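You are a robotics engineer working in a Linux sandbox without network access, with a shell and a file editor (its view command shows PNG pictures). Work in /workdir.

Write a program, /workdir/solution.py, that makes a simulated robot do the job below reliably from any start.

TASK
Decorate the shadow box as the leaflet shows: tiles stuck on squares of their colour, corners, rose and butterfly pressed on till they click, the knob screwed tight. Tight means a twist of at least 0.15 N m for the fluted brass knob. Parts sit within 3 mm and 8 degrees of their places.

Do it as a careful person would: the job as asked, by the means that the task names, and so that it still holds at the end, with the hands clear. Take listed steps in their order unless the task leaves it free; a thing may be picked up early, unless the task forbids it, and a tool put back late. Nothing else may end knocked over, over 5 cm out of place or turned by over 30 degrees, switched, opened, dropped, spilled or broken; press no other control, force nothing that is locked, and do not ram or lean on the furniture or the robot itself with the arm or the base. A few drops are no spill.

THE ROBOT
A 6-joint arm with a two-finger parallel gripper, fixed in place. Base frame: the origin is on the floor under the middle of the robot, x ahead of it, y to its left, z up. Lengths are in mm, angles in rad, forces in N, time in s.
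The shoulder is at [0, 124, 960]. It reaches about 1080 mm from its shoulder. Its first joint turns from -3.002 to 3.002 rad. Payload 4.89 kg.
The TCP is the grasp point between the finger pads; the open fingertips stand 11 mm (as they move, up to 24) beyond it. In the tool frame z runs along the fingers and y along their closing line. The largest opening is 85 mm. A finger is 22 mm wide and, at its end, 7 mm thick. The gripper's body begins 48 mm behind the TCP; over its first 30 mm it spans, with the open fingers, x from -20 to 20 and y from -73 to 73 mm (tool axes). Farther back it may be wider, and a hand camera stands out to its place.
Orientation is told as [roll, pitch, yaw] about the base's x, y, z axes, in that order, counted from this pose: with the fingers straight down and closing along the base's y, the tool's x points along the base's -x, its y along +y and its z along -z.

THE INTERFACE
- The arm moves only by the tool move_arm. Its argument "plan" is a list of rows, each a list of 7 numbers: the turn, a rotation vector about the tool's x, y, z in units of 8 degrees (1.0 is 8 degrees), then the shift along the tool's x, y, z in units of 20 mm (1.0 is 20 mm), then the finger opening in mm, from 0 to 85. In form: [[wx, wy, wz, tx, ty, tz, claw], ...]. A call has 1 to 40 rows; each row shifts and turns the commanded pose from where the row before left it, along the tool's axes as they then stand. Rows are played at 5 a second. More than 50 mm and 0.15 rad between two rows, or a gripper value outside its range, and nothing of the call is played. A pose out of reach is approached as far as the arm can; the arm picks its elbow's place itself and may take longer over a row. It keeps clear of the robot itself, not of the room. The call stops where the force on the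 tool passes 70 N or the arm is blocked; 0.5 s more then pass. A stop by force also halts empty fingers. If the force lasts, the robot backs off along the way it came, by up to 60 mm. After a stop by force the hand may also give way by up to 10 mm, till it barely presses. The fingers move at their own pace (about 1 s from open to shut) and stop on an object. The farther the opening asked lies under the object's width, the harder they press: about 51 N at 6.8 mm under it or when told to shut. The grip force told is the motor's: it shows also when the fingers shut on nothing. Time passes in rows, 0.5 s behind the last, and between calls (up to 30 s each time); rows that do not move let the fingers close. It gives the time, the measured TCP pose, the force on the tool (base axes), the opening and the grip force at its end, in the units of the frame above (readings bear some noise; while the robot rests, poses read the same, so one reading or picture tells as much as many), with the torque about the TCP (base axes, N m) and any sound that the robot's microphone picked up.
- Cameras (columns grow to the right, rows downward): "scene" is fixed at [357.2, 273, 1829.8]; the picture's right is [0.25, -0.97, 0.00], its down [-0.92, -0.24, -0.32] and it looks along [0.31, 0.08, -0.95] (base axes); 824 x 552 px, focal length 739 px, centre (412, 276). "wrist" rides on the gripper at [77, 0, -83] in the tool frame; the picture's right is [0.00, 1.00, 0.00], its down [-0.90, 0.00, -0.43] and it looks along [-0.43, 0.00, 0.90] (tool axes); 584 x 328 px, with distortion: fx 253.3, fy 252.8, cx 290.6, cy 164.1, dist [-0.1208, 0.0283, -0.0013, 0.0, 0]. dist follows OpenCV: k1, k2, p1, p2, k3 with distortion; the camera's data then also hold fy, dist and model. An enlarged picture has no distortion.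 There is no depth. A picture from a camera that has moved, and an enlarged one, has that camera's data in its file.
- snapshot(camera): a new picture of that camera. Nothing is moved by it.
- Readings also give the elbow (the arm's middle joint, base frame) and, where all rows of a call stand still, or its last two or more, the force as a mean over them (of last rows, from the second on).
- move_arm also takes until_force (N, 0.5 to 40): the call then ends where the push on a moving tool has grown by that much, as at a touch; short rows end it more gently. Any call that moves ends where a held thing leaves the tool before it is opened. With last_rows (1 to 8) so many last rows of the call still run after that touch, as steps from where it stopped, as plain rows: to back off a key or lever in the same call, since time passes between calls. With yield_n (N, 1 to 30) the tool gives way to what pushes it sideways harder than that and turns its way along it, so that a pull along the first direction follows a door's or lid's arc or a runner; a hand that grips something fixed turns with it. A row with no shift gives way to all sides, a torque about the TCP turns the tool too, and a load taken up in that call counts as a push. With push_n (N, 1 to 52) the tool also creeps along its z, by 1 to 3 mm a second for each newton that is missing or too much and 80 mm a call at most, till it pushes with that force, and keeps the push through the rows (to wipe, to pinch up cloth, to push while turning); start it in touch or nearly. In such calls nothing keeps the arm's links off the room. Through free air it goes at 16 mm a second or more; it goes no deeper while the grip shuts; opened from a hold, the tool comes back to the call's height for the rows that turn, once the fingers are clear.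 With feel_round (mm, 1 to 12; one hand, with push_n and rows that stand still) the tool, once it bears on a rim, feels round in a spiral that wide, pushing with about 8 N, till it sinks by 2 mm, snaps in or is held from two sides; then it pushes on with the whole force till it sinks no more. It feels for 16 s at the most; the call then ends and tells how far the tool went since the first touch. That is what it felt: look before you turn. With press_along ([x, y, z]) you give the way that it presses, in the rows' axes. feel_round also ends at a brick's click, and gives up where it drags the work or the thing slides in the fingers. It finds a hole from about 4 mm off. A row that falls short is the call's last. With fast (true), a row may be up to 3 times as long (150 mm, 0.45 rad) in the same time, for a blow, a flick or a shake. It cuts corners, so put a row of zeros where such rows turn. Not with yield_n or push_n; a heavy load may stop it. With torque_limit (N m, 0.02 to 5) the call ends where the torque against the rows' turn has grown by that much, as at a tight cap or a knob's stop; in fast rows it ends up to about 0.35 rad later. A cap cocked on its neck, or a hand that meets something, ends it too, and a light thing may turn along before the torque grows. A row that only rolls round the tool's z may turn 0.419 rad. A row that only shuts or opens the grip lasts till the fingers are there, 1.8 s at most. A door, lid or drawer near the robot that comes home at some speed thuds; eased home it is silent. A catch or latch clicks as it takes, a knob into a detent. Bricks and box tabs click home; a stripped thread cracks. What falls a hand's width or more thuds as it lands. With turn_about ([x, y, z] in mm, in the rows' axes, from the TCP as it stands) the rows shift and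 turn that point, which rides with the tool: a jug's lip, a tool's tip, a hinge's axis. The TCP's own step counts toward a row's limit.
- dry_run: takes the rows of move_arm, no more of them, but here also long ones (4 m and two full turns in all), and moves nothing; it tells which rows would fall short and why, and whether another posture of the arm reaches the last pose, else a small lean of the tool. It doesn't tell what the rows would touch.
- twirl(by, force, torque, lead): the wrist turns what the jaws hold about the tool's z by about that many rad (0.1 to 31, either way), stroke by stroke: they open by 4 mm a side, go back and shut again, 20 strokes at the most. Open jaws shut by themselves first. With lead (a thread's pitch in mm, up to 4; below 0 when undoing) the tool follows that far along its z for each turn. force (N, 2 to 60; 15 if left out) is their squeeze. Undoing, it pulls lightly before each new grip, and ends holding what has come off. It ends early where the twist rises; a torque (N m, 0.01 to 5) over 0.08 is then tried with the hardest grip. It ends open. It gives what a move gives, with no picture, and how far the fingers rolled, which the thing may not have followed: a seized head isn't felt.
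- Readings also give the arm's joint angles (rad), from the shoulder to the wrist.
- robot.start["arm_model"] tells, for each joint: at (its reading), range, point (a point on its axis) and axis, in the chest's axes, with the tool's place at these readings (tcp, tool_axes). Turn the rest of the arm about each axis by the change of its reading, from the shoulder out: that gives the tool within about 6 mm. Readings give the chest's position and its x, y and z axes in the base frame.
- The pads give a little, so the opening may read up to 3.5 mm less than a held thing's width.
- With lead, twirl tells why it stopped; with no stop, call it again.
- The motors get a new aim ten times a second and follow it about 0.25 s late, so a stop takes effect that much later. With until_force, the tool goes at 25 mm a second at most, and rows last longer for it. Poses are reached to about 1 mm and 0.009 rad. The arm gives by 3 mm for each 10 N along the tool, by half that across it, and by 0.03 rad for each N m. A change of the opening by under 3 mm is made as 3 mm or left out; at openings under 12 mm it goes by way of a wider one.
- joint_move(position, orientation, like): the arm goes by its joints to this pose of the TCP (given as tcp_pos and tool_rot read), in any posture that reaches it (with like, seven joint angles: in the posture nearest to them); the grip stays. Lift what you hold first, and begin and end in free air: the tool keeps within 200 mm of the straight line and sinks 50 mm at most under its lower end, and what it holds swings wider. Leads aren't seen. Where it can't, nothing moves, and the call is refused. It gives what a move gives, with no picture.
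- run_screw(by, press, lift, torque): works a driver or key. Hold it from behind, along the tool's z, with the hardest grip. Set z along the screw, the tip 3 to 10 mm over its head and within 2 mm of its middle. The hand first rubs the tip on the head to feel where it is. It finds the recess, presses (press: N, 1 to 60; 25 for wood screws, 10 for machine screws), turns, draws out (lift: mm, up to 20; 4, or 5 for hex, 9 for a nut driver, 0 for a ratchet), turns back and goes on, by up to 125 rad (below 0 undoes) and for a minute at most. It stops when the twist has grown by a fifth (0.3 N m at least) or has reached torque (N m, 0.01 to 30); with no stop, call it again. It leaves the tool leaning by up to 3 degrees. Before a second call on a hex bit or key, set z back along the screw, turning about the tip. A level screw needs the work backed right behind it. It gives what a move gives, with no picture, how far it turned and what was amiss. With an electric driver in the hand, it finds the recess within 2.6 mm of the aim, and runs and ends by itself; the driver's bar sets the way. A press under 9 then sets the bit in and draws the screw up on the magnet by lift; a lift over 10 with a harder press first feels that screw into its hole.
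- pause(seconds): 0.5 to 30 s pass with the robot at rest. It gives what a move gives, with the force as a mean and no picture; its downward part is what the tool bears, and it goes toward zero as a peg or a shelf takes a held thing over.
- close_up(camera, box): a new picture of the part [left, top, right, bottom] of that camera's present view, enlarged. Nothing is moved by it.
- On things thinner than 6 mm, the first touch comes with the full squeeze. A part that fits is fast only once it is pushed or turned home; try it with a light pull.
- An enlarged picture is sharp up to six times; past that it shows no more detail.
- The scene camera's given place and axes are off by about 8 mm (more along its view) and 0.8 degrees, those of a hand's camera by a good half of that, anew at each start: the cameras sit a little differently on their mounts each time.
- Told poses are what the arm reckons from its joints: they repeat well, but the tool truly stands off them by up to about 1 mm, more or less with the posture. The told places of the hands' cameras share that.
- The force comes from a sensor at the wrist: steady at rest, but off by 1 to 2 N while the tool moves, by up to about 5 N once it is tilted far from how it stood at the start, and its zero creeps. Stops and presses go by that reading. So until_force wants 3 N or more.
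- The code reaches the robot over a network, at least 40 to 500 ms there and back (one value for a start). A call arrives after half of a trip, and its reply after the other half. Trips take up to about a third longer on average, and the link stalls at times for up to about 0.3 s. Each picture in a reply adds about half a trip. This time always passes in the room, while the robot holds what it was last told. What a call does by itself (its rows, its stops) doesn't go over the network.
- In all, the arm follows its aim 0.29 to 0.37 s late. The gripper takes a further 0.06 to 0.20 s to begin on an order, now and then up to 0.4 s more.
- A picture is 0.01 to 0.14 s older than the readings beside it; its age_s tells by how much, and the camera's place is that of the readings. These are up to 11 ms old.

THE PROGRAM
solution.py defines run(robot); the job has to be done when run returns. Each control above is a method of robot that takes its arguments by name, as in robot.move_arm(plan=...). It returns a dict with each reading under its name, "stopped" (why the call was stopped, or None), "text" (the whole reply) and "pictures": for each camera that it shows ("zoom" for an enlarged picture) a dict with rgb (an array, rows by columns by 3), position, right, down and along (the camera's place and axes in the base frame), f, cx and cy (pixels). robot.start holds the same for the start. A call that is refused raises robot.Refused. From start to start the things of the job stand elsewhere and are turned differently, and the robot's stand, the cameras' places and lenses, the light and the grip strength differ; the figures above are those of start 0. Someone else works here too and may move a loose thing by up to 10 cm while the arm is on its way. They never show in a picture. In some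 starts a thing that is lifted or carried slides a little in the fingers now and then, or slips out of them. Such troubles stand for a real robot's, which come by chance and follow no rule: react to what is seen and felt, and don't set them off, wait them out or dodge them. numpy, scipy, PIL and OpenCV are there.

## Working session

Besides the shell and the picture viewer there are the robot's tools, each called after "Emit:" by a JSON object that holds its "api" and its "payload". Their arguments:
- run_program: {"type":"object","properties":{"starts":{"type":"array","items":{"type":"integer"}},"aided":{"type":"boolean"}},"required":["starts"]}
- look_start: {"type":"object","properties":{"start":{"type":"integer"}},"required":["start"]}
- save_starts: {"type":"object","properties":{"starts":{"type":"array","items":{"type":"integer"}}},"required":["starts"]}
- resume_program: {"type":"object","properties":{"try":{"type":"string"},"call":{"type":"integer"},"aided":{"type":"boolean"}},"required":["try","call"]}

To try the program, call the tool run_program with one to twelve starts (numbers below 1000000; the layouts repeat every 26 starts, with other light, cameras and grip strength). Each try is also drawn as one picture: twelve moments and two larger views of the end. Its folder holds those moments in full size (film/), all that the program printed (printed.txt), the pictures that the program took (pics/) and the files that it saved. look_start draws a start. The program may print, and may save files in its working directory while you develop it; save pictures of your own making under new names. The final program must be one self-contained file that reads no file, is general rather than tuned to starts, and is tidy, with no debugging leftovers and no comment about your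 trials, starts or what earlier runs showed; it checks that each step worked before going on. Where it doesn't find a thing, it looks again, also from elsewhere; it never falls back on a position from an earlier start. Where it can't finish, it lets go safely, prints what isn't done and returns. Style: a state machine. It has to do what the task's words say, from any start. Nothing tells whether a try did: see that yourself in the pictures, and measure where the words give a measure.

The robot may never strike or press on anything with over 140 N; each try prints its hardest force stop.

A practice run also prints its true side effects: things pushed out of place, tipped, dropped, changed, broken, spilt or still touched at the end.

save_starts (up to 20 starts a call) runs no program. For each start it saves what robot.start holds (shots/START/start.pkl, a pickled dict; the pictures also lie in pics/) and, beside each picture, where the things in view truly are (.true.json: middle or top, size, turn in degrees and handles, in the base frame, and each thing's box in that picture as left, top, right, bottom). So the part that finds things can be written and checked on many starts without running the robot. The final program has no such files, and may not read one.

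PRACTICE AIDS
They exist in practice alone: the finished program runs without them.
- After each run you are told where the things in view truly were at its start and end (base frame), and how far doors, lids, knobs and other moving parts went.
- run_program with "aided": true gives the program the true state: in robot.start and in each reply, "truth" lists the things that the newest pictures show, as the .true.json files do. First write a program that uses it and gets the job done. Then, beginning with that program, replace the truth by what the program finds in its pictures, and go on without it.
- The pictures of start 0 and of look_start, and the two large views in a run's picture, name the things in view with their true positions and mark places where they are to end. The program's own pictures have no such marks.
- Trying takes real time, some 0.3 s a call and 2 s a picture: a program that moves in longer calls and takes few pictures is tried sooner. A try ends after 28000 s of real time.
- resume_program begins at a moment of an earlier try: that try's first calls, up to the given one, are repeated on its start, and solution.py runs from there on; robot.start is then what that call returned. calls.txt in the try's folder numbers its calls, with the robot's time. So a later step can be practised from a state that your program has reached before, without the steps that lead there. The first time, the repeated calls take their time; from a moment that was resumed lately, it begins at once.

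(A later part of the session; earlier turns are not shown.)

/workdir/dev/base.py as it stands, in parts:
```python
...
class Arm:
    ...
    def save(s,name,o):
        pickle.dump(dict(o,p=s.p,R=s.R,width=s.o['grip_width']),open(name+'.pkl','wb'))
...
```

Emit:
{"api": "run_program", "payload": {"starts": [2024,2025,2026,2027,2028,2029,2030,2031,2032,2033,2034,2044]}}

```text
start 2024: the program ran to its end; ended at 2323 s after 1337 calls; force stops 0; side effects: none; picture: runs/071_start2024/film.png
truly, at the start (base frame, mm): gessoed shadow box middle [513.0, 438.0, 758.0], turned -88.0 degrees; teal pearl tile middle [472.0, 262.0, 743.0], turned -27.0 degrees; pink pearl tile middle [407.0, 233.0, 743.0], turned -2.0 degrees; teal pearl tile middle [642.0, 142.0, 743.0], turned 3.0 degrees; pink pearl tile middle [510.0, 79.0, 743.0], turned 162.0 degrees; teal pearl tile middle [672.0, 192.0, 743.0], turned 91.0 degrees; pink pearl tile middle [642.0, 83.0, 743.0], turned 86.0 degrees; teal pearl tile middle [447.0, 220.0, 743.0], turned 26.0 degrees; pink pearl tile middle [389.0, 168.0, 734.0], turned -90.0 degrees; teal pearl tile middle [627.0, 186.0, 743.0], turned -20.0 degrees; pink pearl tile middle [593.0, 59.0, 739.0], turned 14.0 degrees; filigree corner middle [435.0, 785.0, 744.0], turned -90.0 degrees; filigree corner middle [498.0, 667.0, 744.0], turned 48.0 degrees; filigree corner middle [440.0, 878.0, 736.0], turned -77.0 degrees; filigree corner middle [530.0, 764.0, 744.0], turned 119.0 degrees; brass keyhole trim middle [672.0, 779.0, 742.0], turned 104.0 degrees
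truly, at the end (base frame, mm): gessoed shadow box middle [512.0, 438.0, 758.0], turned -88.0 degrees; teal pearl tile middle [569.0, 543.0, 770.0], turned 2.0 degrees; pink pearl tile middle [411.0, 374.0, 770.0], turned 2.0 degrees; teal pearl tile middle [448.0, 538.0, 770.0], turned 3.0 degrees; pink pearl tile middle [410.0, 434.0, 770.0], turned -177.0 degrees; teal pearl tile middle [509.0, 541.0, 770.0], turned 92.0 degrees; pink pearl tile middle [538.0, 542.0, 770.0], turned 93.0 degrees; teal pearl tile middle [411.0, 404.0, 770.0], turned 93.0 degrees; pink pearl tile middle [479.0, 540.0, 770.0], turned -88.0 degrees; teal pearl tile middle [408.0, 464.0, 771.0], turned 93.0 degrees; pink pearl tile middle [407.0, 494.0, 771.0], turned 93.0 degrees; filigree corner middle [610.0, 544.0, 772.0], turned -178.0 degrees; filigree corner middle [415.0, 332.0, 772.0], turned 2.0 degrees; filigree corner middle [406.0, 536.0, 772.0], turned -87.0 degrees; filigree corner middle [618.0, 340.0, 772.0], turned 93.0 degrees; brass keyhole trim middle [615.0, 443.0, 770.0], turned -87.0 degrees
AIM: the arm did not get there (stopped in row 7: the held thing left the tool; the commanded pose is now the measured one)
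PICK: the arm did not get there (stopped in row 6: the held thing left the tool; the commanded pose is now the measured one)
LAY_DOWN: the arm did not get there (stopped in row 7: the held thing left the tool; the commanded pose is now the measured one)
AIM: the arm did not get there (stopped in row 6: the held thing left the tool; the commanded pose is now the measured one)
The box is decorated.

start 2025: the program ran to its end; ended at 1909 s after 1029 calls; force stops 0; side effects: none; picture: runs/071_start2025/film.png
truly, at the start (base frame, mm): gessoed shadow box middle [666.0, 417.0, 758.0], turned -91.0 degrees; teal pearl tile middle [687.0, 234.0, 739.0], turned 45.0 degrees; pink pearl tile middle [539.0, 109.0, 739.0], turned 87.0 degrees; teal pearl tile middle [730.0, 13.0, 740.0], turned -77.0 degrees; pink pearl tile middle [705.0, 61.0, 743.0], turned 126.0 degrees; teal pearl tile middle [773.0, 149.0, 743.0], turned 37.0 degrees; pink pearl tile middle [770.0, 65.0, 743.0], turned -71.0 degrees; teal pearl tile middle [600.0, 232.0, 739.0], turned 29.0 degrees; pink pearl tile middle [626.0, 176.0, 743.0], turned -9.0 degrees; teal pearl tile middle [569.0, 55.0, 743.0], turned 131.0 degrees; pink pearl tile middle [814.0, 124.0, 743.0], turned 79.0 degrees; filigree corner middle [570.0, 761.0, 744.0], turned -63.0 degrees; filigree corner middle [566.0, 686.0, 744.0], turned -150.0 degrees; filigree corner middle [730.0, 649.0, 744.0], turned -99.0 degrees; filigree corner middle [577.0, 610.0, 744.0], turned -94.0 degrees; brass keyhole trim middle [795.0, 680.0, 742.0], turned -90.0 degrees
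truly, at the end (base frame, mm): gessoed shadow box middle [666.0, 416.0, 758.0], turned -91.0 degrees; teal pearl tile middle [562.0, 448.0, 770.0], turned -1.0 degrees; pink pearl tile middle [561.0, 358.0, 770.0], turned 179.0 degrees; teal pearl tile middle [607.0, 520.0, 770.0], turned -1.0 degrees; pink pearl tile middle [562.0, 478.0, 770.0], turned 179.0 degrees; teal pearl tile middle [727.0, 520.0, 770.0], turned -1.0 degrees; pink pearl tile middle [562.0, 418.0, 770.0], turned -1.0 degrees; teal pearl tile middle [667.0, 520.0, 770.0], turned 90.0 degrees; pink pearl tile middle [697.0, 519.0, 770.0], turned -1.0 degrees; teal pearl tile middle [562.0, 388.0, 770.0], turned 179.0 degrees; pink pearl tile middle [637.0, 520.0, 770.0], turned 89.0 degrees; filigree corner middle [564.0, 519.0, 772.0], turned -91.0 degrees; filigree corner middle [769.0, 517.0, 772.0], turned -180.0 degrees; filigree corner middle [562.0, 316.0, 772.0], turned 1.0 degrees; filigree corner middle [766.0, 313.0, 772.0], turned 91.0 degrees; brass keyhole trim middle [768.0, 415.0, 770.0], turned -90.0 degrees
The box is decorated.

start 2026: the program ran to its end; ended at 2376 s after 1252 calls; force stops 0; side effects: none; picture: runs/071_start2026/film.png
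truly, at the start (base frame, mm): gessoed shadow box middle [571.0, 462.0, 758.0], turned -93.0 degrees; teal pearl tile middle [434.0, 188.0, 734.0], turned 78.0 degrees; pink pearl tile middle [499.0, 256.0, 743.0], turned -150.0 degrees; teal pearl tile middle [761.0, 197.0, 734.0], turned 101.0 degrees; pink pearl tile middle [620.0, 207.0, 743.0], turned 83.0 degrees; teal pearl tile middle [500.0, 55.0, 738.0], turned 133.0 degrees; pink pearl tile middle [628.0, 99.0, 743.0], turned -85.0 degrees; teal pearl tile middle [437.0, 133.0, 739.0], turned 49.0 degrees; pink pearl tile middle [446.0, 91.0, 741.0], turned -174.0 degrees; teal pearl tile middle [705.0, 162.0, 743.0], turned 28.0 degrees; pink pearl tile middle [562.0, 109.0, 743.0], turned -35.0 degrees; filigree corner middle [468.0, 890.0, 736.0], turned 52.0 degrees; filigree corner middle [459.0, 687.0, 744.0], turned -158.0 degrees; filigree corner middle [560.0, 821.0, 744.0], turned -69.0 degrees; filigree corner middle [542.0, 713.0, 744.0], turned -180.0 degrees; brass keyhole trim middle [759.0, 786.0, 734.0], turned 85.0 degrees
truly, at the end (base frame, mm): gessoed shadow box middle [571.0, 462.0, 758.0], turned -93.0 degrees; teal pearl tile middle [517.0, 568.0, 770.0], turned 87.0 degrees; pink pearl tile middle [471.0, 529.0, 770.0], turned -93.0 degrees; teal pearl tile middle [576.0, 566.0, 770.0], turned 177.0 degrees; pink pearl tile middle [466.0, 408.0, 770.0], turned 87.0 degrees; teal pearl tile middle [469.0, 498.0, 770.0], turned -94.0 degrees; pink pearl tile middle [469.0, 468.0, 770.0], turned -93.0 degrees; teal pearl tile middle [466.0, 438.0, 770.0], turned 87.0 degrees; pink pearl tile middle [547.0, 567.0, 771.0], turned 177.0 degrees; teal pearl tile middle [637.0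, 562.0, 770.0], turned -3.0 degrees; pink pearl tile middle [607.0, 565.0, 770.0], turned -3.0 degrees; filigree corner middle [464.0, 366.0, 772.0], turned -5.0 degrees; filigree corner middle [678.0, 558.0, 772.0], turned 178.0 degrees; filigree corner middle [475.0, 570.0, 772.0], turned -91.0 degrees; filigree corner middle [667.0, 355.0, 772.0], turned 88.0 degrees; brass keyhole trim middle [674.0, 456.0, 770.0], turned -93.0 degrees
The box is decorated.

start 2027: the program ran to its end; ended at 2104 s after 1245 calls; force stops 0; side effects: none; picture: runs/071_start2027/film.png
truly, at the start (base frame, mm): gessoed shadow box middle [553.0, 448.0, 758.0], turned -89.0 degrees; teal pearl tile middle [671.0, 272.0, 742.0], turned 130.0 degrees; pink pearl tile middle [448.0, 284.0, 734.0], turned 26.0 degrees; teal pearl tile middle [606.0, 115.0, 743.0], turned 44.0 degrees; pink pearl tile middle [655.0, 144.0, 743.0], turned -83.0 degrees; teal pearl tile middle [750.0, 118.0, 734.0], turned -45.0 degrees; pink pearl tile middle [579.0, 56.0, 734.0], turned -162.0 degrees; teal pearl tile middle [439.0, 218.0, 739.0], turned -177.0 degrees; pink pearl tile middle [546.0, 283.0, 734.0], turned 98.0 degrees; teal pearl tile middle [722.0, 162.0, 743.0], turned -51.0 degrees; pink pearl tile middle [755.0, 203.0, 734.0], turned 17.0 degrees; filigree corner middle [463.0, 888.0, 736.0], turned 88.0 degrees; filigree corner middle [454.0, 666.0, 746.0], turned -47.0 degrees; filigree corner middle [543.0, 799.0, 744.0], turned 90.0 degrees; filigree corner middle [624.0, 791.0, 744.0], turned -91.0 degrees; brass keyhole trim middle [741.0, 741.0, 741.0], turned -149.0 degrees
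truly, at the end (base frame, mm): gessoed shadow box middle [552.0, 448.0, 758.0], turned -89.0 degrees; teal pearl tile middle [552.0, 551.0, 770.0], turned -179.0 degrees; pink pearl tile middle [449.0, 447.0, 770.0], turned 91.0 degrees; teal pearl tile middle [611.0, 552.0, 770.0], turned 91.0 degrees; pink pearl tile middle [522.0, 551.0, 770.0], turned -89.0 degrees; teal pearl tile middle [448.0, 416.0, 770.0], turned 0.0 degrees; pink pearl tile middle [448.0, 508.0, 770.0], turned -90.0 degrees; teal pearl tile middle [448.0, 477.0, 770.0], turned -90.0 degrees; pink pearl tile middle [580.0, 552.0, 770.0], turned 1.0 degrees; teal pearl tile middle [491.0, 551.0, 770.0], turned -89.0 degrees; pink pearl tile middle [450.0, 387.0, 770.0], turned 90.0 degrees; filigree corner middle [451.0, 344.0, 772.0], turned 0.0 degrees; filigree corner middle [449.0, 549.0, 772.0], turned -87.0 degrees; filigree corner middle [655.0, 347.0, 772.0], turned 91.0 degrees; filigree corner middle [653.0, 551.0, 772.0], turned -177.0 degrees; brass keyhole trim middle [655.0, 449.0, 770.0], turned -88.0 degrees
AIM: the arm did not get there (stopped in row 6: the held thing left the tool; the commanded pose is now the measured one)
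The box is decorated.

start 2028: the program ran to its end; ended at 2130 s after 1207 calls; force stops 0; side effects: none; picture: runs/071_start2028/film.png
truly, at the start (base frame, mm): gessoed shadow box middle [673.0, 339.0, 758.0], turned -92.0 degrees; teal pearl tile middle [536.0, 57.0, 734.0], turned -75.0 degrees; pink pearl tile middle [779.0, 154.0, 743.0], turned 111.0 degrees; teal pearl tile middle [611.0, 66.0, 743.0], turned 127.0 degrees; pink pearl tile middle [810.0, -17.0, 743.0], turned -69.0 degrees; teal pearl tile middle [790.0, 66.0, 743.0], turned -69.0 degrees; pink pearl tile middle [614.0, 10.0, 743.0], turned 95.0 degrees; teal pearl tile middle [679.0, 167.0, 743.0], turned 75.0 degrees; pink pearl tile middle [788.0, 110.0, 743.0], turned 36.0 degrees; teal pearl tile middle [674.0, 81.0, 743.0], turned 56.0 degrees; pink pearl tile middle [768.0, -45.0, 738.0], turned 151.0 degrees; filigree corner middle [615.0, 559.0, 744.0], turned -60.0 degrees; filigree corner middle [606.0, 664.0, 744.0], turned 151.0 degrees; filigree corner middle [741.0, 772.0, 736.0], turned -137.0 degrees; filigree corner middle [559.0, 753.0, 737.0], turned 26.0 degrees; brass keyhole trim middle [795.0, 630.0, 742.0], turned -90.0 degrees
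truly, at the end (base frame, mm): gessoed shadow box middle [672.0, 339.0, 758.0], turned -92.0 degrees; teal pearl tile middle [568.0, 313.0, 770.0], turned -2.0 degrees; pink pearl tile middle [569.0, 344.0, 770.0], turned 88.0 degrees; teal pearl tile middle [676.0, 443.0, 770.0], turned 88.0 degrees; pink pearl tile middle [572.0, 404.0, 770.0], turned -2.0 degrees; teal pearl tile middle [737.0, 440.0, 770.0], turned -92.0 degrees; pink pearl tile middle [567.0, 284.0, 770.0], turned 88.0 degrees; teal pearl tile middle [571.0, 374.0, 770.0], turned 178.0 degrees; pink pearl tile middle [706.0, 441.0, 770.0], turned -2.0 degrees; teal pearl tile middle [616.0, 445.0, 770.0], turned 88.0 degrees; pink pearl tile middle [646.0, 444.0, 770.0], turned 88.0 degrees; filigree corner middle [574.0, 445.0, 772.0], turned -93.0 degrees; filigree corner middle [770.0, 234.0, 772.0], turned 89.0 degrees; filigree corner middle [778.0, 437.0, 772.0], turned 180.0 degrees; filigree corner middle [567.0, 241.0, 772.0], turned -3.0 degrees; brass keyhole trim middle [775.0, 336.0, 770.0], turned -92.0 degrees
The box is decorated.

start 2029: the program ran to its end; ended at 2859 s after 1286 calls; force stops 0; side effects: none; picture: runs/071_start2029/film.png
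truly, at the start (base frame, mm): gessoed shadow box middle [610.0, -34.0, 758.0], turned 98.0 degrees; teal pearl tile middle [558.0, -219.0, 740.0], turned -31.0 degrees; pink pearl tile middle [517.0, -234.0, 743.0], turned 95.0 degrees; teal pearl tile middle [823.0, -292.0, 734.0], turned -175.0 degrees; pink pearl tile middle [745.0, -425.0, 742.0], turned -80.0 degrees; teal pearl tile middle [746.0, -319.0, 743.0], turned -105.0 degrees; pink pearl tile middle [549.0, -296.0, 743.0], turned -85.0 degrees; teal pearl tile middle [668.0, -244.0, 743.0], turned -173.0 degrees; pink pearl tile middle [496.0, -343.0, 740.0], turned 115.0 degrees; teal pearl tile middle [653.0, -405.0, 743.0], turned 71.0 degrees; pink pearl tile middle [728.0, -376.0, 743.0], turned 142.0 degrees; filigree corner middle [540.0, 290.0, 744.0], turned -90.0 degrees; filigree corner middle [687.0, 254.0, 744.0], turned 72.0 degrees; filigree corner middle [511.0, 367.0, 736.0], turned 113.0 degrees; filigree corner middle [608.0, 251.0, 744.0], turned 128.0 degrees; brass keyhole trim middle [769.0, 245.0, 742.0], turned 81.0 degrees
truly, at the end (base frame, mm): gessoed shadow box middle [610.0, -34.0, 758.0], turned 98.0 degrees; teal pearl tile middle [625.0, -136.0, 770.0], turned 99.0 degrees; pink pearl tile middle [721.0, -79.0, 770.0], turned 99.0 degrees; teal pearl tile middle [566.0, -145.0, 770.0], turned -81.0 degrees; pink pearl tile middle [655.0, -132.0, 770.0], turned 9.0 degrees; teal pearl tile middle [714.0, -49.0, 770.0], turned -82.0 degrees; pink pearl tile middle [703.0, 40.0, 770.0], turned -82.0 degrees; teal pearl tile middle [708.0, 10.0, 770.0], turned -172.0 degrees; pink pearl tile middle [712.0, -19.0, 771.0], turned 9.0 degrees; teal pearl tile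 middle [684.0, -127.0, 770.0], turned 99.0 degrees; pink pearl tile middle [595.0, -140.0, 770.0], turned -171.0 degrees; filigree corner middle [494.0, 52.0, 772.0], turned -81.0 degrees; filigree corner middle [696.0, 82.0, 772.0], turned -172.0 degrees; filigree corner middle [726.0, -120.0, 772.0], turned 98.0 degrees; filigree corner middle [524.0, -150.0, 772.0], turned 8.0 degrees; brass keyhole trim middle [508.0, -49.0, 770.0], turned 99.0 degrees
PICK: the teal tile is not where it was
AIM: the arm did not get there (stopped in row 15: the held thing left the tool; the commanded pose is now the measured one)
AIM: the arm did not get there (stopped in row 6: the held thing left the tool; the commanded pose is now the measured one)
DRAG: the fingers cannot get at the rose
DRAG: the fingers cannot get at the rose
DRAG: the fingers cannot get at the rose
DRAG: the fingers cannot get at the rose
DRAG: the fingers cannot get at the rose
DRAG: the fingers cannot get at the rose
DRAG: the fingers cannot get at the rose
DRAG: the fingers cannot get at the rose
DRAG: the fingers cannot get at the rose
DRAG: the fingers cannot get at the rose
DRAG: the fingers cannot get at the rose
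DRAG: the fingers cannot get at the rose
DRAG: the fingers cannot get at the rose
DRAG: the fingers cannot get at the rose
DRAG: the fingers cannot get at the rose
DRAG: the fingers cannot get at the rose
No rose is to be found.
Not done: rose.

start 2030: the program ran to its end; ended at 2317 s after 1233 calls; force stops 0; side effects: none; picture: runs/071_start2030/film.png
truly, at the start (base frame, mm): gessoed shadow box middle [563.0, 370.0, 758.0], turned -87.0 degrees; teal pearl tile middle [638.0, 115.0, 743.0], turned -120.0 degrees; pink pearl tile middle [679.0, 162.0, 743.0], turned 87.0 degrees; teal pearl tile middle [750.0, 77.0, 734.0], turned -108.0 degrees; pink pearl tile middle [699.0, 101.0, 743.0], turned -107.0 degrees; teal pearl tile middle [466.0, -11.0, 743.0], turned -14.0 degrees; pink pearl tile middle [691.0, -4.0, 743.0], turned -69.0 degrees; teal pearl tile middle [557.0, 183.0, 739.0], turned 154.0 degrees; pink pearl tile middle [444.0, 150.0, 740.0], turned 0.0 degrees; teal pearl tile middle [599.0, -28.0, 743.0], turned -134.0 degrees; pink pearl tile middle [701.0, 59.0, 743.0], turned 164.0 degrees; filigree corner middle [630.0, 782.0, 736.0], turned 45.0 degrees; filigree corner middle [562.0, 696.0, 744.0], turned 96.0 degrees; filigree corner middle [428.0, 562.0, 740.0], turned 173.0 degrees; filigree corner middle [500.0, 609.0, 744.0], turned -168.0 degrees; brass keyhole trim middle [757.0, 664.0, 739.0], turned 144.0 degrees
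truly, at the end (base frame, mm): gessoed shadow box middle [562.0, 371.0, 758.0], turned -87.0 degrees; teal pearl tile middle [462.0, 336.0, 770.0], turned -87.0 degrees; pink pearl tile middle [528.0, 473.0, 770.0], turned 93.0 degrees; teal pearl tile middle [458.0, 396.0, 770.0], turned 3.0 degrees; pink pearl tile middle [587.0, 475.0, 770.0], turned -177.0 degrees; teal pearl tile middle [497.0, 471.0, 770.0], turned -87.0 degrees; pink pearl tile middle [460.0, 366.0, 771.0], turned 3.0 degrees; teal pearl tile middle [618.0, 477.0, 770.0], turned 93.0 degrees; pink pearl tile middle [463.0, 306.0, 770.0], turned 93.0 degrees; teal pearl tile middle [557.0, 474.0, 770.0], turned -87.0 degrees; pink pearl tile middle [457.0, 426.0, 771.0], turned -178.0 degrees; filigree corner middle [466.0, 264.0, 772.0], turned 3.0 degrees; filigree corner middle [669.0, 274.0, 772.0], turned 93.0 degrees; filigree corner middle [456.0, 468.0, 772.0], turned -82.0 degrees; filigree corner middle [660.0, 477.0, 772.0], turned -176.0 degrees; brass keyhole trim middle [665.0, 375.0, 770.0], turned -87.0 degrees
AIM: the arm did not get there (stopped in row 9: the held thing left the tool; the commanded pose is now the measured one)
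PICK: the arm did not get there (stopped in row 5: the held thing left the tool; the commanded pose is now the measured one)
PICK: the arm did not get there (stopped in row 5: the held thing left the tool; the commanded pose is now the measured one)
The box is decorated.

start 2031: the program ran to its end; ended at 1926 s after 1031 calls; force stops 0; side effects: none; picture: runs/071_start2031/film.png
truly, at the start (base frame, mm): gessoed shadow box middle [620.0, 355.0, 758.0], turned -86.0 degrees; teal pearl tile middle [738.0, 121.0, 743.0], turned -102.0 degrees; pink pearl tile middle [714.0, 181.0, 739.0], turned -117.0 degrees; teal pearl tile middle [791.0, -6.0, 734.0], turned 91.0 degrees; pink pearl tile middle [522.0, 16.0, 743.0], turned -151.0 degrees; teal pearl tile middle [660.0, -40.0, 739.0], turned -114.0 degrees; pink pearl tile middle [605.0, 70.0, 743.0], turned 47.0 degrees; teal pearl tile middle [650.0, 122.0, 743.0], turned -90.0 degrees; pink pearl tile middle [646.0, 185.0, 738.0], turned 48.0 degrees; teal pearl tile middle [653.0, 20.0, 743.0], turned 162.0 degrees; pink pearl tile middle [792.0, 95.0, 739.0], turned -157.0 degrees; filigree corner middle [659.0, 556.0, 744.0], turned -158.0 degrees; filigree corner middle [539.0, 627.0, 744.0], turned 0.0 degrees; filigree corner middle [593.0, 699.0, 744.0], turned 90.0 degrees; filigree corner middle [567.0, 788.0, 736.0], turned -23.0 degrees; brass keyhole trim middle [789.0, 699.0, 741.0], turned 167.0 degrees
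truly, at the end (base frame, mm): gessoed shadow box middle [619.0, 355.0, 758.0], turned -86.0 degrees; teal pearl tile middle [613.0, 458.0, 770.0], turned -86.0 degrees; pink pearl tile middle [582.0, 456.0, 770.0], turned -176.0 degrees; teal pearl tile middle [514.0, 379.0, 770.0], turned -176.0 degrees; pink pearl tile middle [512.0, 408.0, 770.0], turned -176.0 degrees; teal pearl tile middle [553.0, 454.0, 770.0], turned -176.0 degrees; pink pearl tile middle [642.0, 460.0, 770.0], turned 94.0 degrees; teal pearl tile middle [519.0, 319.0, 770.0], turned -86.0 degrees; pink pearl tile middle [517.0, 348.0, 770.0], turned 94.0 degrees; teal pearl tile middle [673.0, 462.0, 770.0], turned -177.0 degrees; pink pearl tile middle [522.0, 288.0, 770.0], turned 4.0 degrees; filigree corner middle [714.0, 464.0, 772.0], turned -176.0 degrees; filigree corner middle [525.0, 247.0, 772.0], turned 3.0 degrees; filigree corner middle [728.0, 260.0, 772.0], turned 93.0 degrees; filigree corner middle [511.0, 450.0, 772.0], turned -86.0 degrees; brass keyhole trim middle [723.0, 362.0, 770.0], turned -86.0 degrees
PICK: the arm did not get there (stopped in row 6: the held thing left the tool; the commanded pose is now the measured one)
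The box is decorated.

start 2032: the program ran to its end; ended at 2220 s after 1177 calls; force stops 0; side effects: none; picture: runs/071_start2032/film.png
truly, at the start (base frame, mm): gessoed shadow box middle [551.0, -410.0, 758.0], turned -135.0 degrees; teal pearl tile middle [305.0, -489.0, 743.0], turned -155.0 degrees; pink pearl tile middle [389.0, -543.0, 743.0], turned -161.0 degrees; teal pearl tile middle [430.0, -707.0, 743.0], turned -176.0 degrees; pink pearl tile middle [375.0, -623.0, 743.0], turned 81.0 degrees; teal pearl tile middle [334.0, -646.0, 743.0], turned -180.0 degrees; pink pearl tile middle [280.0, -653.0, 743.0], turned 44.0 degrees; teal pearl tile middle [490.0, -636.0, 743.0], turned 159.0 degrees; pink pearl tile middle [416.0, -509.0, 734.0], turned -42.0 degrees; teal pearl tile middle [305.0, -712.0, 740.0], turned 106.0 degrees; pink pearl tile middle [403.0, -751.0, 743.0], turned 71.0 degrees; filigree corner middle [670.0, -241.0, 744.0], turned 145.0 degrees; filigree corner middle [646.0, -117.0, 743.0], turned -29.0 degrees; filigree corner middle [748.0, -31.0, 737.0], turned 28.0 degrees; filigree corner middle [816.0, -88.0, 736.0], turned -131.0 degrees; brass keyhole trim middle [880.0, -302.0, 741.0], turned 22.0 degrees
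truly, at the end (base frame, mm): gessoed shadow box middle [552.0, -409.0, 758.0], turned -135.0 degrees; teal pearl tile middle [667.0, -379.0, 770.0], turned -134.0 degrees; pink pearl tile middle [522.0, -294.0, 770.0], turned 135.0 degrees; teal pearl tile middle [625.0, -336.0, 770.0], turned -135.0 degrees; pink pearl tile middle [603.0, -315.0, 770.0], turned 135.0 degrees; teal pearl tile middle [582.0, -294.0, 770.0], turned -135.0 degrees; pink pearl tile middle [479.0, -336.0, 770.0], turned 45.0 degrees; teal pearl tile middle [458.0, -358.0, 770.0], turned 45.0 degrees; pink pearl tile middle [646.0, -357.0, 770.0], turned 45.0 degrees; teal pearl tile middle [501.0, -316.0, 770.0], turned 135.0 degrees; pink pearl tile middle [437.0, -380.0, 770.0], turned 45.0 degrees; filigree corner middle [696.0, -409.0, 772.0], turned 137.0 degrees; filigree corner middle [552.0, -554.0, 772.0], turned 46.0 degrees; filigree corner middle [407.0, -410.0, 772.0], turned -46.0 degrees; filigree corner middle [551.0, -265.0, 772.0], turned -134.0 degrees; brass keyhole trim middle [625.0, -482.0, 770.0], turned -135.0 degrees
The box is decorated.

start 2033: the program ran to its end; ended at 2190 s after 1198 calls; force stops 0; side effects: none; picture: runs/071_start2033/film.png
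truly, at the start (base frame, mm): gessoed shadow box middle [630.0, 350.0, 758.0], turned -90.0 degrees; teal pearl tile middle [746.0, 156.0, 743.0], turned -82.0 degrees; pink pearl tile middle [495.0, 132.0, 741.0], turned -26.0 degrees; teal pearl tile middle [762.0, -30.0, 742.0], turned 6.0 degrees; pink pearl tile middle [665.0, 11.0, 743.0], turned 100.0 degrees; teal pearl tile middle [575.0, -17.0, 743.0], turned -160.0 degrees; pink pearl tile middle [543.0, 45.0, 743.0], turned -176.0 degrees; teal pearl tile middle [627.0, 150.0, 743.0], turned 88.0 degrees; pink pearl tile middle [570.0, 166.0, 743.0], turned -60.0 degrees; teal pearl tile middle [638.0, 91.0, 743.0], turned 50.0 degrees; pink pearl tile middle [709.0, -35.0, 741.0], turned 49.0 degrees; filigree corner middle [582.0, 766.0, 736.0], turned -169.0 degrees; filigree corner middle [533.0, 553.0, 744.0], turned -84.0 degrees; filigree corner middle [503.0, 738.0, 742.0], turned -73.0 degrees; filigree corner middle [593.0, 613.0, 744.0], turned 180.0 degrees; brass keyhole trim middle [781.0, 647.0, 742.0], turned 177.0 degrees
truly, at the end (base frame, mm): gessoed shadow box middle [629.0, 351.0, 758.0], turned -90.0 degrees; teal pearl tile middle [628.0, 455.0, 770.0], turned -89.0 degrees; pink pearl tile middle [526.0, 350.0, 771.0], turned 90.0 degrees; teal pearl tile middle [568.0, 455.0, 771.0], turned 1.0 degrees; pink pearl tile middle [599.0, 455.0, 770.0], turned 91.0 degrees; teal pearl tile middle [526.0, 382.0, 770.0], turned -179.0 degrees; pink pearl tile middle [525.0, 411.0, 770.0], turned -90.0 degrees; teal pearl tile middle [527.0, 320.0, 771.0], turned 91.0 degrees; pink pearl tile middle [658.0, 455.0, 770.0], turned -89.0 degrees; teal pearl tile middle [689.0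, 455.0, 770.0], turned 90.0 degrees; pink pearl tile middle [526.0, 290.0, 770.0], turned -179.0 degrees; filigree corner middle [731.0, 454.0, 772.0], turned -179.0 degrees; filigree corner middle [528.0, 248.0, 772.0], turned 1.0 degrees; filigree corner middle [527.0, 452.0, 772.0], turned -89.0 degrees; filigree corner middle [732.0, 249.0, 772.0], turned 92.0 degrees; brass keyhole trim middle [732.0, 352.0, 770.0], turned -89.0 degrees
FASTEN: nothing bears the hand
The box is decorated.

start 2034: the program ran to its end; ended at 2136 s after 1219 calls; force stops 0; side effects: none; picture: runs/071_start2034/film.png
truly, at the start (base frame, mm): gessoed shadow box middle [672.0, 355.0, 758.0], turned -90.0 degrees; teal pearl tile middle [570.0, 161.0, 743.0], turned -64.0 degrees; pink pearl tile middle [745.0, 179.0, 739.0], turned 119.0 degrees; teal pearl tile middle [793.0, 49.0, 743.0], turned -57.0 degrees; pink pearl tile middle [801.0, -28.0, 743.0], turned -137.0 degrees; teal pearl tile middle [751.0, -44.0, 734.0], turned -77.0 degrees; pink pearl tile middle [692.0, -11.0, 743.0], turned 125.0 degrees; teal pearl tile middle [551.0, 16.0, 743.0], turned 147.0 degrees; pink pearl tile middle [678.0, 167.0, 742.0], turned -90.0 degrees; teal pearl tile middle [847.0, 93.0, 734.0], turned 171.0 degrees; pink pearl tile middle [595.0, -14.0, 743.0], turned -127.0 degrees; filigree corner middle [561.0, 753.0, 741.0], turned -20.0 degrees; filigree corner middle [589.0, 627.0, 744.0], turned 0.0 degrees; filigree corner middle [699.0, 790.0, 736.0], turned 56.0 degrees; filigree corner middle [573.0, 555.0, 744.0], turned -54.0 degrees; brass keyhole trim middle [846.0, 690.0, 740.0], turned -33.0 degrees
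truly, at the end (base frame, mm): gessoed shadow box middle [671.0, 355.0, 758.0], turned -90.0 degrees; teal pearl tile middle [612.0, 459.0, 770.0], turned -90.0 degrees; pink pearl tile middle [570.0, 356.0, 770.0], turned 180.0 degrees; teal pearl tile middle [732.0, 459.0, 770.0], turned -90.0 degrees; pink pearl tile middle [701.0, 458.0, 770.0], turned -91.0 degrees; teal pearl tile middle [672.0, 459.0, 770.0], turned 0.0 degrees; pink pearl tile middle [640.0, 459.0, 770.0], turned 180.0 degrees; teal pearl tile middle [568.0, 385.0, 770.0], turned -91.0 degrees; pink pearl tile middle [569.0, 296.0, 770.0], turned -90.0 degrees; teal pearl tile middle [568.0, 326.0, 770.0], turned -180.0 degrees; pink pearl tile middle [569.0, 415.0, 770.0], turned -90.0 degrees; filigree corner middle [569.0, 457.0, 772.0], turned -89.0 degrees; filigree corner middle [774.0, 253.0, 772.0], turned 88.0 degrees; filigree corner middle [570.0, 253.0, 772.0], turned -1.0 degrees; filigree corner middle [773.0, 457.0, 772.0], turned 179.0 degrees; brass keyhole trim middle [774.0, 355.0, 770.0], turned -90.0 degrees
LOCATE: no teal tile lies where one seemed to
PICK: the corner is not where it was
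The box is decorated.

start 2044: the program ran to its end; ended at 2341 s after 1154 calls; force stops 0; side effects: none; picture: runs/071_start2044/film.png
truly, at the start (base frame, mm): gessoed shadow box middle [562.0, 362.0, 758.0], turned -86.0 degrees; teal pearl tile middle [507.0, 173.0, 742.0], turned 57.0 degrees; pink pearl tile middle [624.0, 185.0, 734.0], turned 102.0 degrees; teal pearl tile middle [684.0, 74.0, 743.0], turned -40.0 degrees; pink pearl tile middle [706.0, -25.0, 743.0], turned 87.0 degrees; teal pearl tile middle [737.0, 26.0, 740.0], turned 100.0 degrees; pink pearl tile middle [490.0, 54.0, 743.0], turned -95.0 degrees; teal pearl tile middle [443.0, 56.0, 740.0], turned -152.0 degrees; pink pearl tile middle [441.0, 139.0, 739.0], turned 54.0 degrees; teal pearl tile middle [637.0, -39.0, 739.0], turned 150.0 degrees; pink pearl tile middle [564.0, -46.0, 734.0], turned 61.0 degrees; filigree corner middle [428.0, 739.0, 737.0], turned 87.0 degrees; filigree corner middle [469.0, 664.0, 744.0], turned -141.0 degrees; filigree corner middle [623.0, 782.0, 736.0], turned 59.0 degrees; filigree corner middle [643.0, 557.0, 744.0], turned -97.0 degrees; brass keyhole trim middle [799.0, 672.0, 734.0], turned 43.0 degrees
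truly, at the end (base frame, mm): gessoed shadow box middle [561.0, 362.0, 758.0], turned -86.0 degrees; teal pearl tile middle [555.0, 466.0, 770.0], turned 3.0 degrees; pink pearl tile middle [459.0, 356.0, 770.0], turned -177.0 degrees; teal pearl tile middle [615.0, 469.0, 770.0], turned 3.0 degrees; pink pearl tile middle [462.0, 296.0, 770.0], turned 94.0 degrees; teal pearl tile middle [460.0, 326.0, 770.0], turned -176.0 degrees; pink pearl tile middle [525.0, 464.0, 770.0], turned -86.0 degrees; teal pearl tile middle [456.0, 386.0, 770.0], turned -87.0 degrees; pink pearl tile middle [455.0, 416.0, 770.0], turned 94.0 degrees; teal pearl tile middle [495.0, 462.0, 770.0], turned -176.0 degrees; pink pearl tile middle [585.0, 467.0, 770.0], turned 4.0 degrees; filigree corner middle [466.0, 254.0, 772.0], turned 3.0 degrees; filigree corner middle [657.0, 470.0, 772.0], turned -175.0 degrees; filigree corner middle [670.0, 267.0, 772.0], turned 92.0 degrees; filigree corner middle [453.0, 458.0, 772.0], turned -85.0 degrees; brass keyhole trim middle [664.0, 369.0, 770.0], turned -86.0 degrees
PICK: the teal tile is not where it was
The box is decorated.
```

```bash
cd /workdir; python - <<'E'
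from PIL import Image, ImageDraw
import glob
fs=sorted(glob.glob('runs/071_start*/film.png'))
print(Image.open(fs[0]).size)
M=Image.new('RGB',(440*4,360*3))
for i,f in enumerate(fs):
    im=Image.open(f).convert('RGB').crop((740,620,1180,980))
    ImageDraw.Draw(im).text((4,4),f.split('/')[1],fill=(255,0,0))
    M.paste(im,(440*(i%4),360*(i//4)))
M.save('tmp/m071.png')
E
cat runs/071_start2029/printed.txt | head -40; ls runs/071_start2029 runs/071_start2029/film; ls runs/071_start2029/pics | wc -l
```

```text
(1280, 1000)
PICK: the teal tile is not where it was
AIM: the arm did not get there (stopped in row 15: the held thing left the tool; the commanded pose is now the measured one)
AIM: the arm did not get there (stopped in row 6: the held thing left the tool; the commanded pose is now the measured one)
DRAG: the fingers cannot get at the rose
DRAG: the fingers cannot get at the rose
DRAG: the fingers cannot get at the rose
DRAG: the fingers cannot get at the rose
DRAG: the fingers cannot get at the rose
DRAG: the fingers cannot get at the rose
DRAG: the fingers cannot get at the rose
DRAG: the fingers cannot get at the rose
DRAG: the fingers cannot get at the rose
DRAG: the fingers cannot get at the rose
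DRAG: the fingers cannot get at the rose
DRAG: the fingers cannot get at the rose
DRAG: the fingers cannot get at the rose
DRAG: the fingers cannot get at the rose
DRAG: the fingers cannot get at the rose
DRAG: the fingers cannot get at the rose
No rose is to be found.
Not done: rose.
runs/071_start2029:
calls.txt
film
film.png
pics
printed.txt
solution.py

runs/071_start2029/film:
00_0s.png
01_78s.png
02_135s.png
03_268s.png
04_417s.png
05_715s.png
06_883s.png
07_1215s.png
08_1497s.png
09_2089s.png
10_2449s.png
11_2859s.png
496
```

View /workdir/tmp/m071.png

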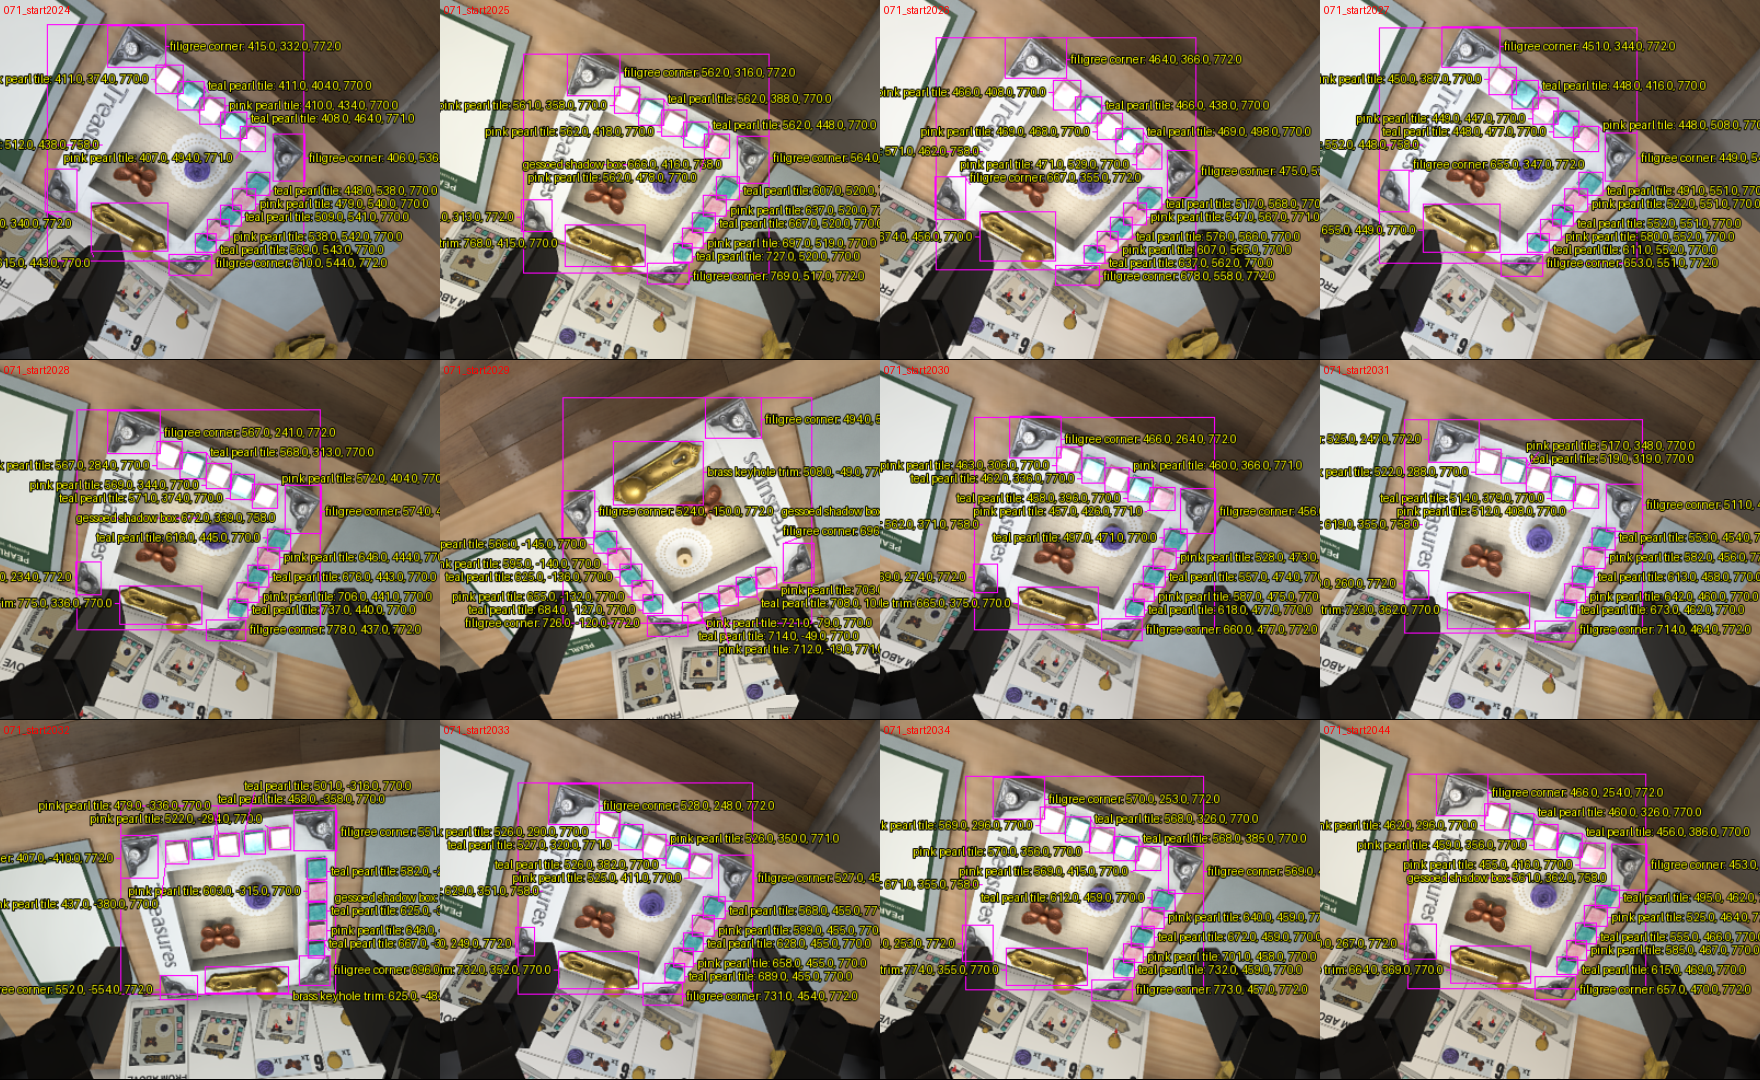

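View /workdir/runs/071_start2029/film.png

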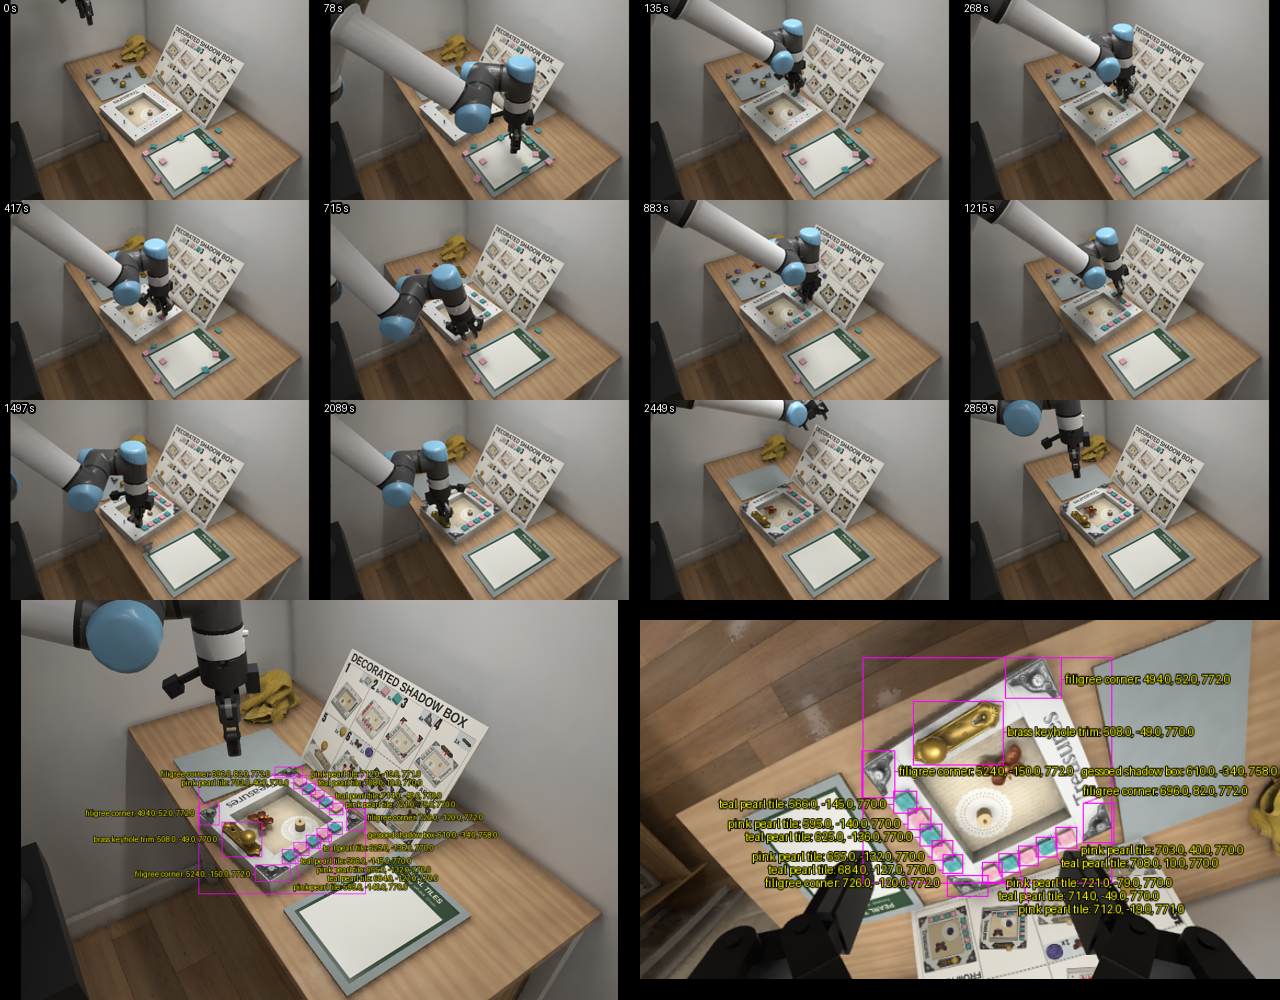

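```bash
cd /workdir; ls src; wc -l src/*; grep -n "left the tool" runs/071_start2029/calls.txt | cut -c1-250; sed -n 1,3p runs/071_start2029/calls.txt | cut -c1-300; ls runs/071_start2029/pics | tail -150 | grep png | tr '\n' ' '
```

```text
10_geometry.py
20_kit.py
30_arm.py
40_pictures.py
50_finding.py
60_fitting.py
65_poses.py
70_terrain.py
75_planning.py
80_eyes.py
85_hand.py
90_job.py
  103 src/10_geometry.py
  153 src/20_kit.py
  215 src/30_arm.py
   99 src/40_pictures.py
  145 src/50_finding.py
  105 src/60_fitting.py
   93 src/65_poses.py
  131 src/70_terrain.py
  240 src/75_planning.py
  223 src/80_eyes.py
  243 src/85_hand.py
  282 src/90_job.py
 2032 total
1 0.2 s snapshot
2 4.8 s move_arm
3 5.1 s close_up
518_zoom.png 520_zoom.png 522_zoom.png 525_zoom.png 534_zoom.png 535_zoom.png 536_zoom.png 584_zoom.png 585_zoom.png 587_zoom.png 589_zoom.png 594_zoom.png 598_zoom.png 600_zoom.png 602_zoom.png 605_zoom.png 612_zoom.png 613_zoom.png 614_zoom.png 658_zoom.png 659_zoom.png 661_zoom.png 663_zoom.png 666_zoom.png 674_zoom.png 675_zoom.png 676_zoom.png 733_zoom.png 734_zoom.png 736_zoom.png 738_zoom.png 740_zoom.png 742_zoom.png 744_zoom.png 747_zoom.png 755_zoom.png 756_zoom.png 757_zoom.png 821_zoom.png 822_zoom.png 824_zoom.png 826_zoom.png 829_zoom.png 837_zoom.png 838_zoom.png 839_zoom.png 858_zoom.png 859_zoom.png 861_zoom.png 863_zoom.png 866_zoom.png 877_zoom.png 879_zoom.png 881_zoom.png 884_zoom.png 892_zoom.png 893_zoom.png 894_zoom.png 916_zoom.png 917_zoom.png 919_zoom.png 921_zoom.png 924_zoom.png 931_zoom.png 932_zoom.png 933_zoom.png 956_zoom.png 957_zoom.png 959_zoom.png 961_zoom.png 971_zoom.png 973_zoom.png 982_zoom.png 984_zoom.png 987_zoom.png 
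```

```bash
cd /workdir; grep -n "^def \|^class \|    def " solution.py | sed -n '60,200p'
```

```text
443:    def creep_down(self, push):
453:    def rub(self, point, step, push):
459:    def ease_off(self):
464:    def rest(self, rows=2, **options):
467:    def grip(self, opening):
474:class Picture:
477:    def __init__(self, data, correction=np.eye(4), white=(1, 1, 1)):
487:    def tool(self):
490:    def project(self, points):
494:    def rays(self, pixels):
498:    def at_height(self, pixels, height):
502:    def scale_at(self, point):
506:    def shows(self, pixels, margin=0):
510:    def hide(self, points):
517:    def clear(self, pixels):
521:    def plan_view(self, image, plane, half, cell):
529:def blur(image, sigma):
533:def sample(image, pixels):
539:class HandCamera:
540:    def __init__(self, robot, arm):
547:    def look(self, point, radius):
573:def ramp(value, zero, one):
577:def chroma(rgb, sigma=0.8):
583:def tile_score(picture, tint, top_only):
592:def colour_score(picture, colour):
621:def match(plan, plane, cell, outlines, rim, yaws, count=1, apart=20.0):
644:def find_frame(picture, plane, half, yaws):
650:def find_boards(picture, plane, half, cell, yaws, sides=(-1, 1)):
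658:def find_dots(picture, centre):
694:def calibrate(views, height):
703:    def misses(x):
721:def silhouette(shape, project, size):
734:class View:
737:    def __init__(self, picture, colours):
742:    def mask(self, shape, pose):
745:    def outline(self, shape, pose):
758:    def edges(self, shape, pose, width):
789:    def agreement(self, shape, pose):
797:def fit(shape, views, pose, freedom, reach=3.0, expected=None):
821:def sliding(pose, shift, turn):
827:def search(picture, kind, ground, half, cell, count, on_box=False):
840:def crossing(eyes, points):
846:def hollowness(views, pose):
848:    def vividness(picture, radius):
855:def relief(views, shape, pose):
863:def upturned_pose(kind, views, pose):
870:def keyhole_forward(views, pose):
876:def resting_pose(kind, views, guess, bench):
924:def ball(radius):
930:def hand_points(opening):
944:class Terrain:
949:    def __init__(self, desk):
953:    def index(self, points):
956:    def add(self, points, grow=0):
968:    def add_shape(self, shape, pose, grow):
972:    def height(self, points):
976:    def room(self, points):
979:    def overlap(self, shape, pose):
983:    def level_round(self, points):
989:class Bench:
992:    def __init__(self, desk, box):
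999:    def ground(self, grow=0):
1009:    def fixed(self, grow=1):
1029:    def crowded(self, grow, without=None):
1037:    def over_box(self, point, margin=0.0):
1040:    def on_table(self, point, margin=0.0):
1054:def grips(kind):
1081:def lean_of(held):
1086:def opening_for(kind, held):
1092:class Planner:
1095:    def __init__(self, arm, bench):
1101:    def room(self, tool, terrain, hand):
1107:    def free(self, tool, terrain, hand, margin=6.0):
1110:    def above(self, tool, lift):
1118:    def route(self, end, load=NOTHING):
1139:    def vantages(self, point, distance, sides=(0.0,), roll=0.0):
1159:    def seatings(self, place, held, terrain):
1171:    def grasp(self, part, places):
1176:    def best_grip(self, kind, pose, places, terrains, best_cost=np.inf):
1202:    def fingertips_on(self, point, step, terrain, least_lean=0.0):
1216:    def ways_out(self, part, obstacles):
1227:    def drag(self, part):
1248:    def clear_spots(self, kind, near, terrain):
1262:    def resting_place(self, kind, held):
1293:class Eyes:
1300:    def __init__(self, robot, arm, bench, planner):
1307:    def look_from(self, tool, point, radius):
1314:    def spot_box(self, picture):
1327:    def find_box(self):
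1336:    def study_box(self):
1365:    def square_on(self, point):
1369:    def study_boards(self):
1383:    def survey(self, point, turn=0.0, lost=()):
1393:        def in_view(pose, kind, share=0.85):
1418:    def note_heaps(self, picture, point):
1432:    def locate(self, part, failures):
1446:    def view_of(self, shape, colours, pose, margin=12.0):
1449:    def glance(self, shape, colours, pose, turns=True):
1453:    def in_hand(self, kind, held):
1467:    def on_seat(self, kind, seat):
1474:    def box_near(self, place):
1481:    def box_by_mark(self, box, place):
1489:    def overlook(self, point):
1495:    def find_box_again(self, load):
1519:def squared_up(kind, held):
1526:class Hand:
1529:    def __init__(self, robot, arm, planner):
1537:    def holding(self):
1541:    def load(self):
1544:    def height_over(self, seat):
1547:    def carry(self, tool):
1550:    def reach_for(self, tool, opening):
1555:    def take(self, kind, tool, pose):
1570:    def drag(self, tool, point, step):
1581:    def lift(self):
1589:    def let_go(self, back=HOVER):
1595:    def lay_down(self):
1607:    def tip_back(self, pose):
1614:    def put_on(self, seat, entry):
1626:    def set_tile(self, seat):
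1646:    def hover_over(self, seat, entry):
1654:    def touch_down(self, seat):
1659:    def lower_onto(self, seat, entry):
1671:    def clicked(self):
1674:    def press_home(self):
1682:    def press_with_fingertips(self, seat):
1702:    def dab(self, seat):
1723:    def draw_back(self):
1728:    def twirl(self, turns, **options):
1734:    def screw(self):
1742:    def screw_again(self, tool):
1761:class State(Enum):
1782:class Job:
1785:    def __init__(self, robot):
1799:    def run(self):
1815:    def seat(self):
1819:    def open_places(self, kind=None):
1824:    def trouble_with(self, part):
1831:    def find_box(self):
1840:    def make_way(self):
1851:    def survey(self):
```

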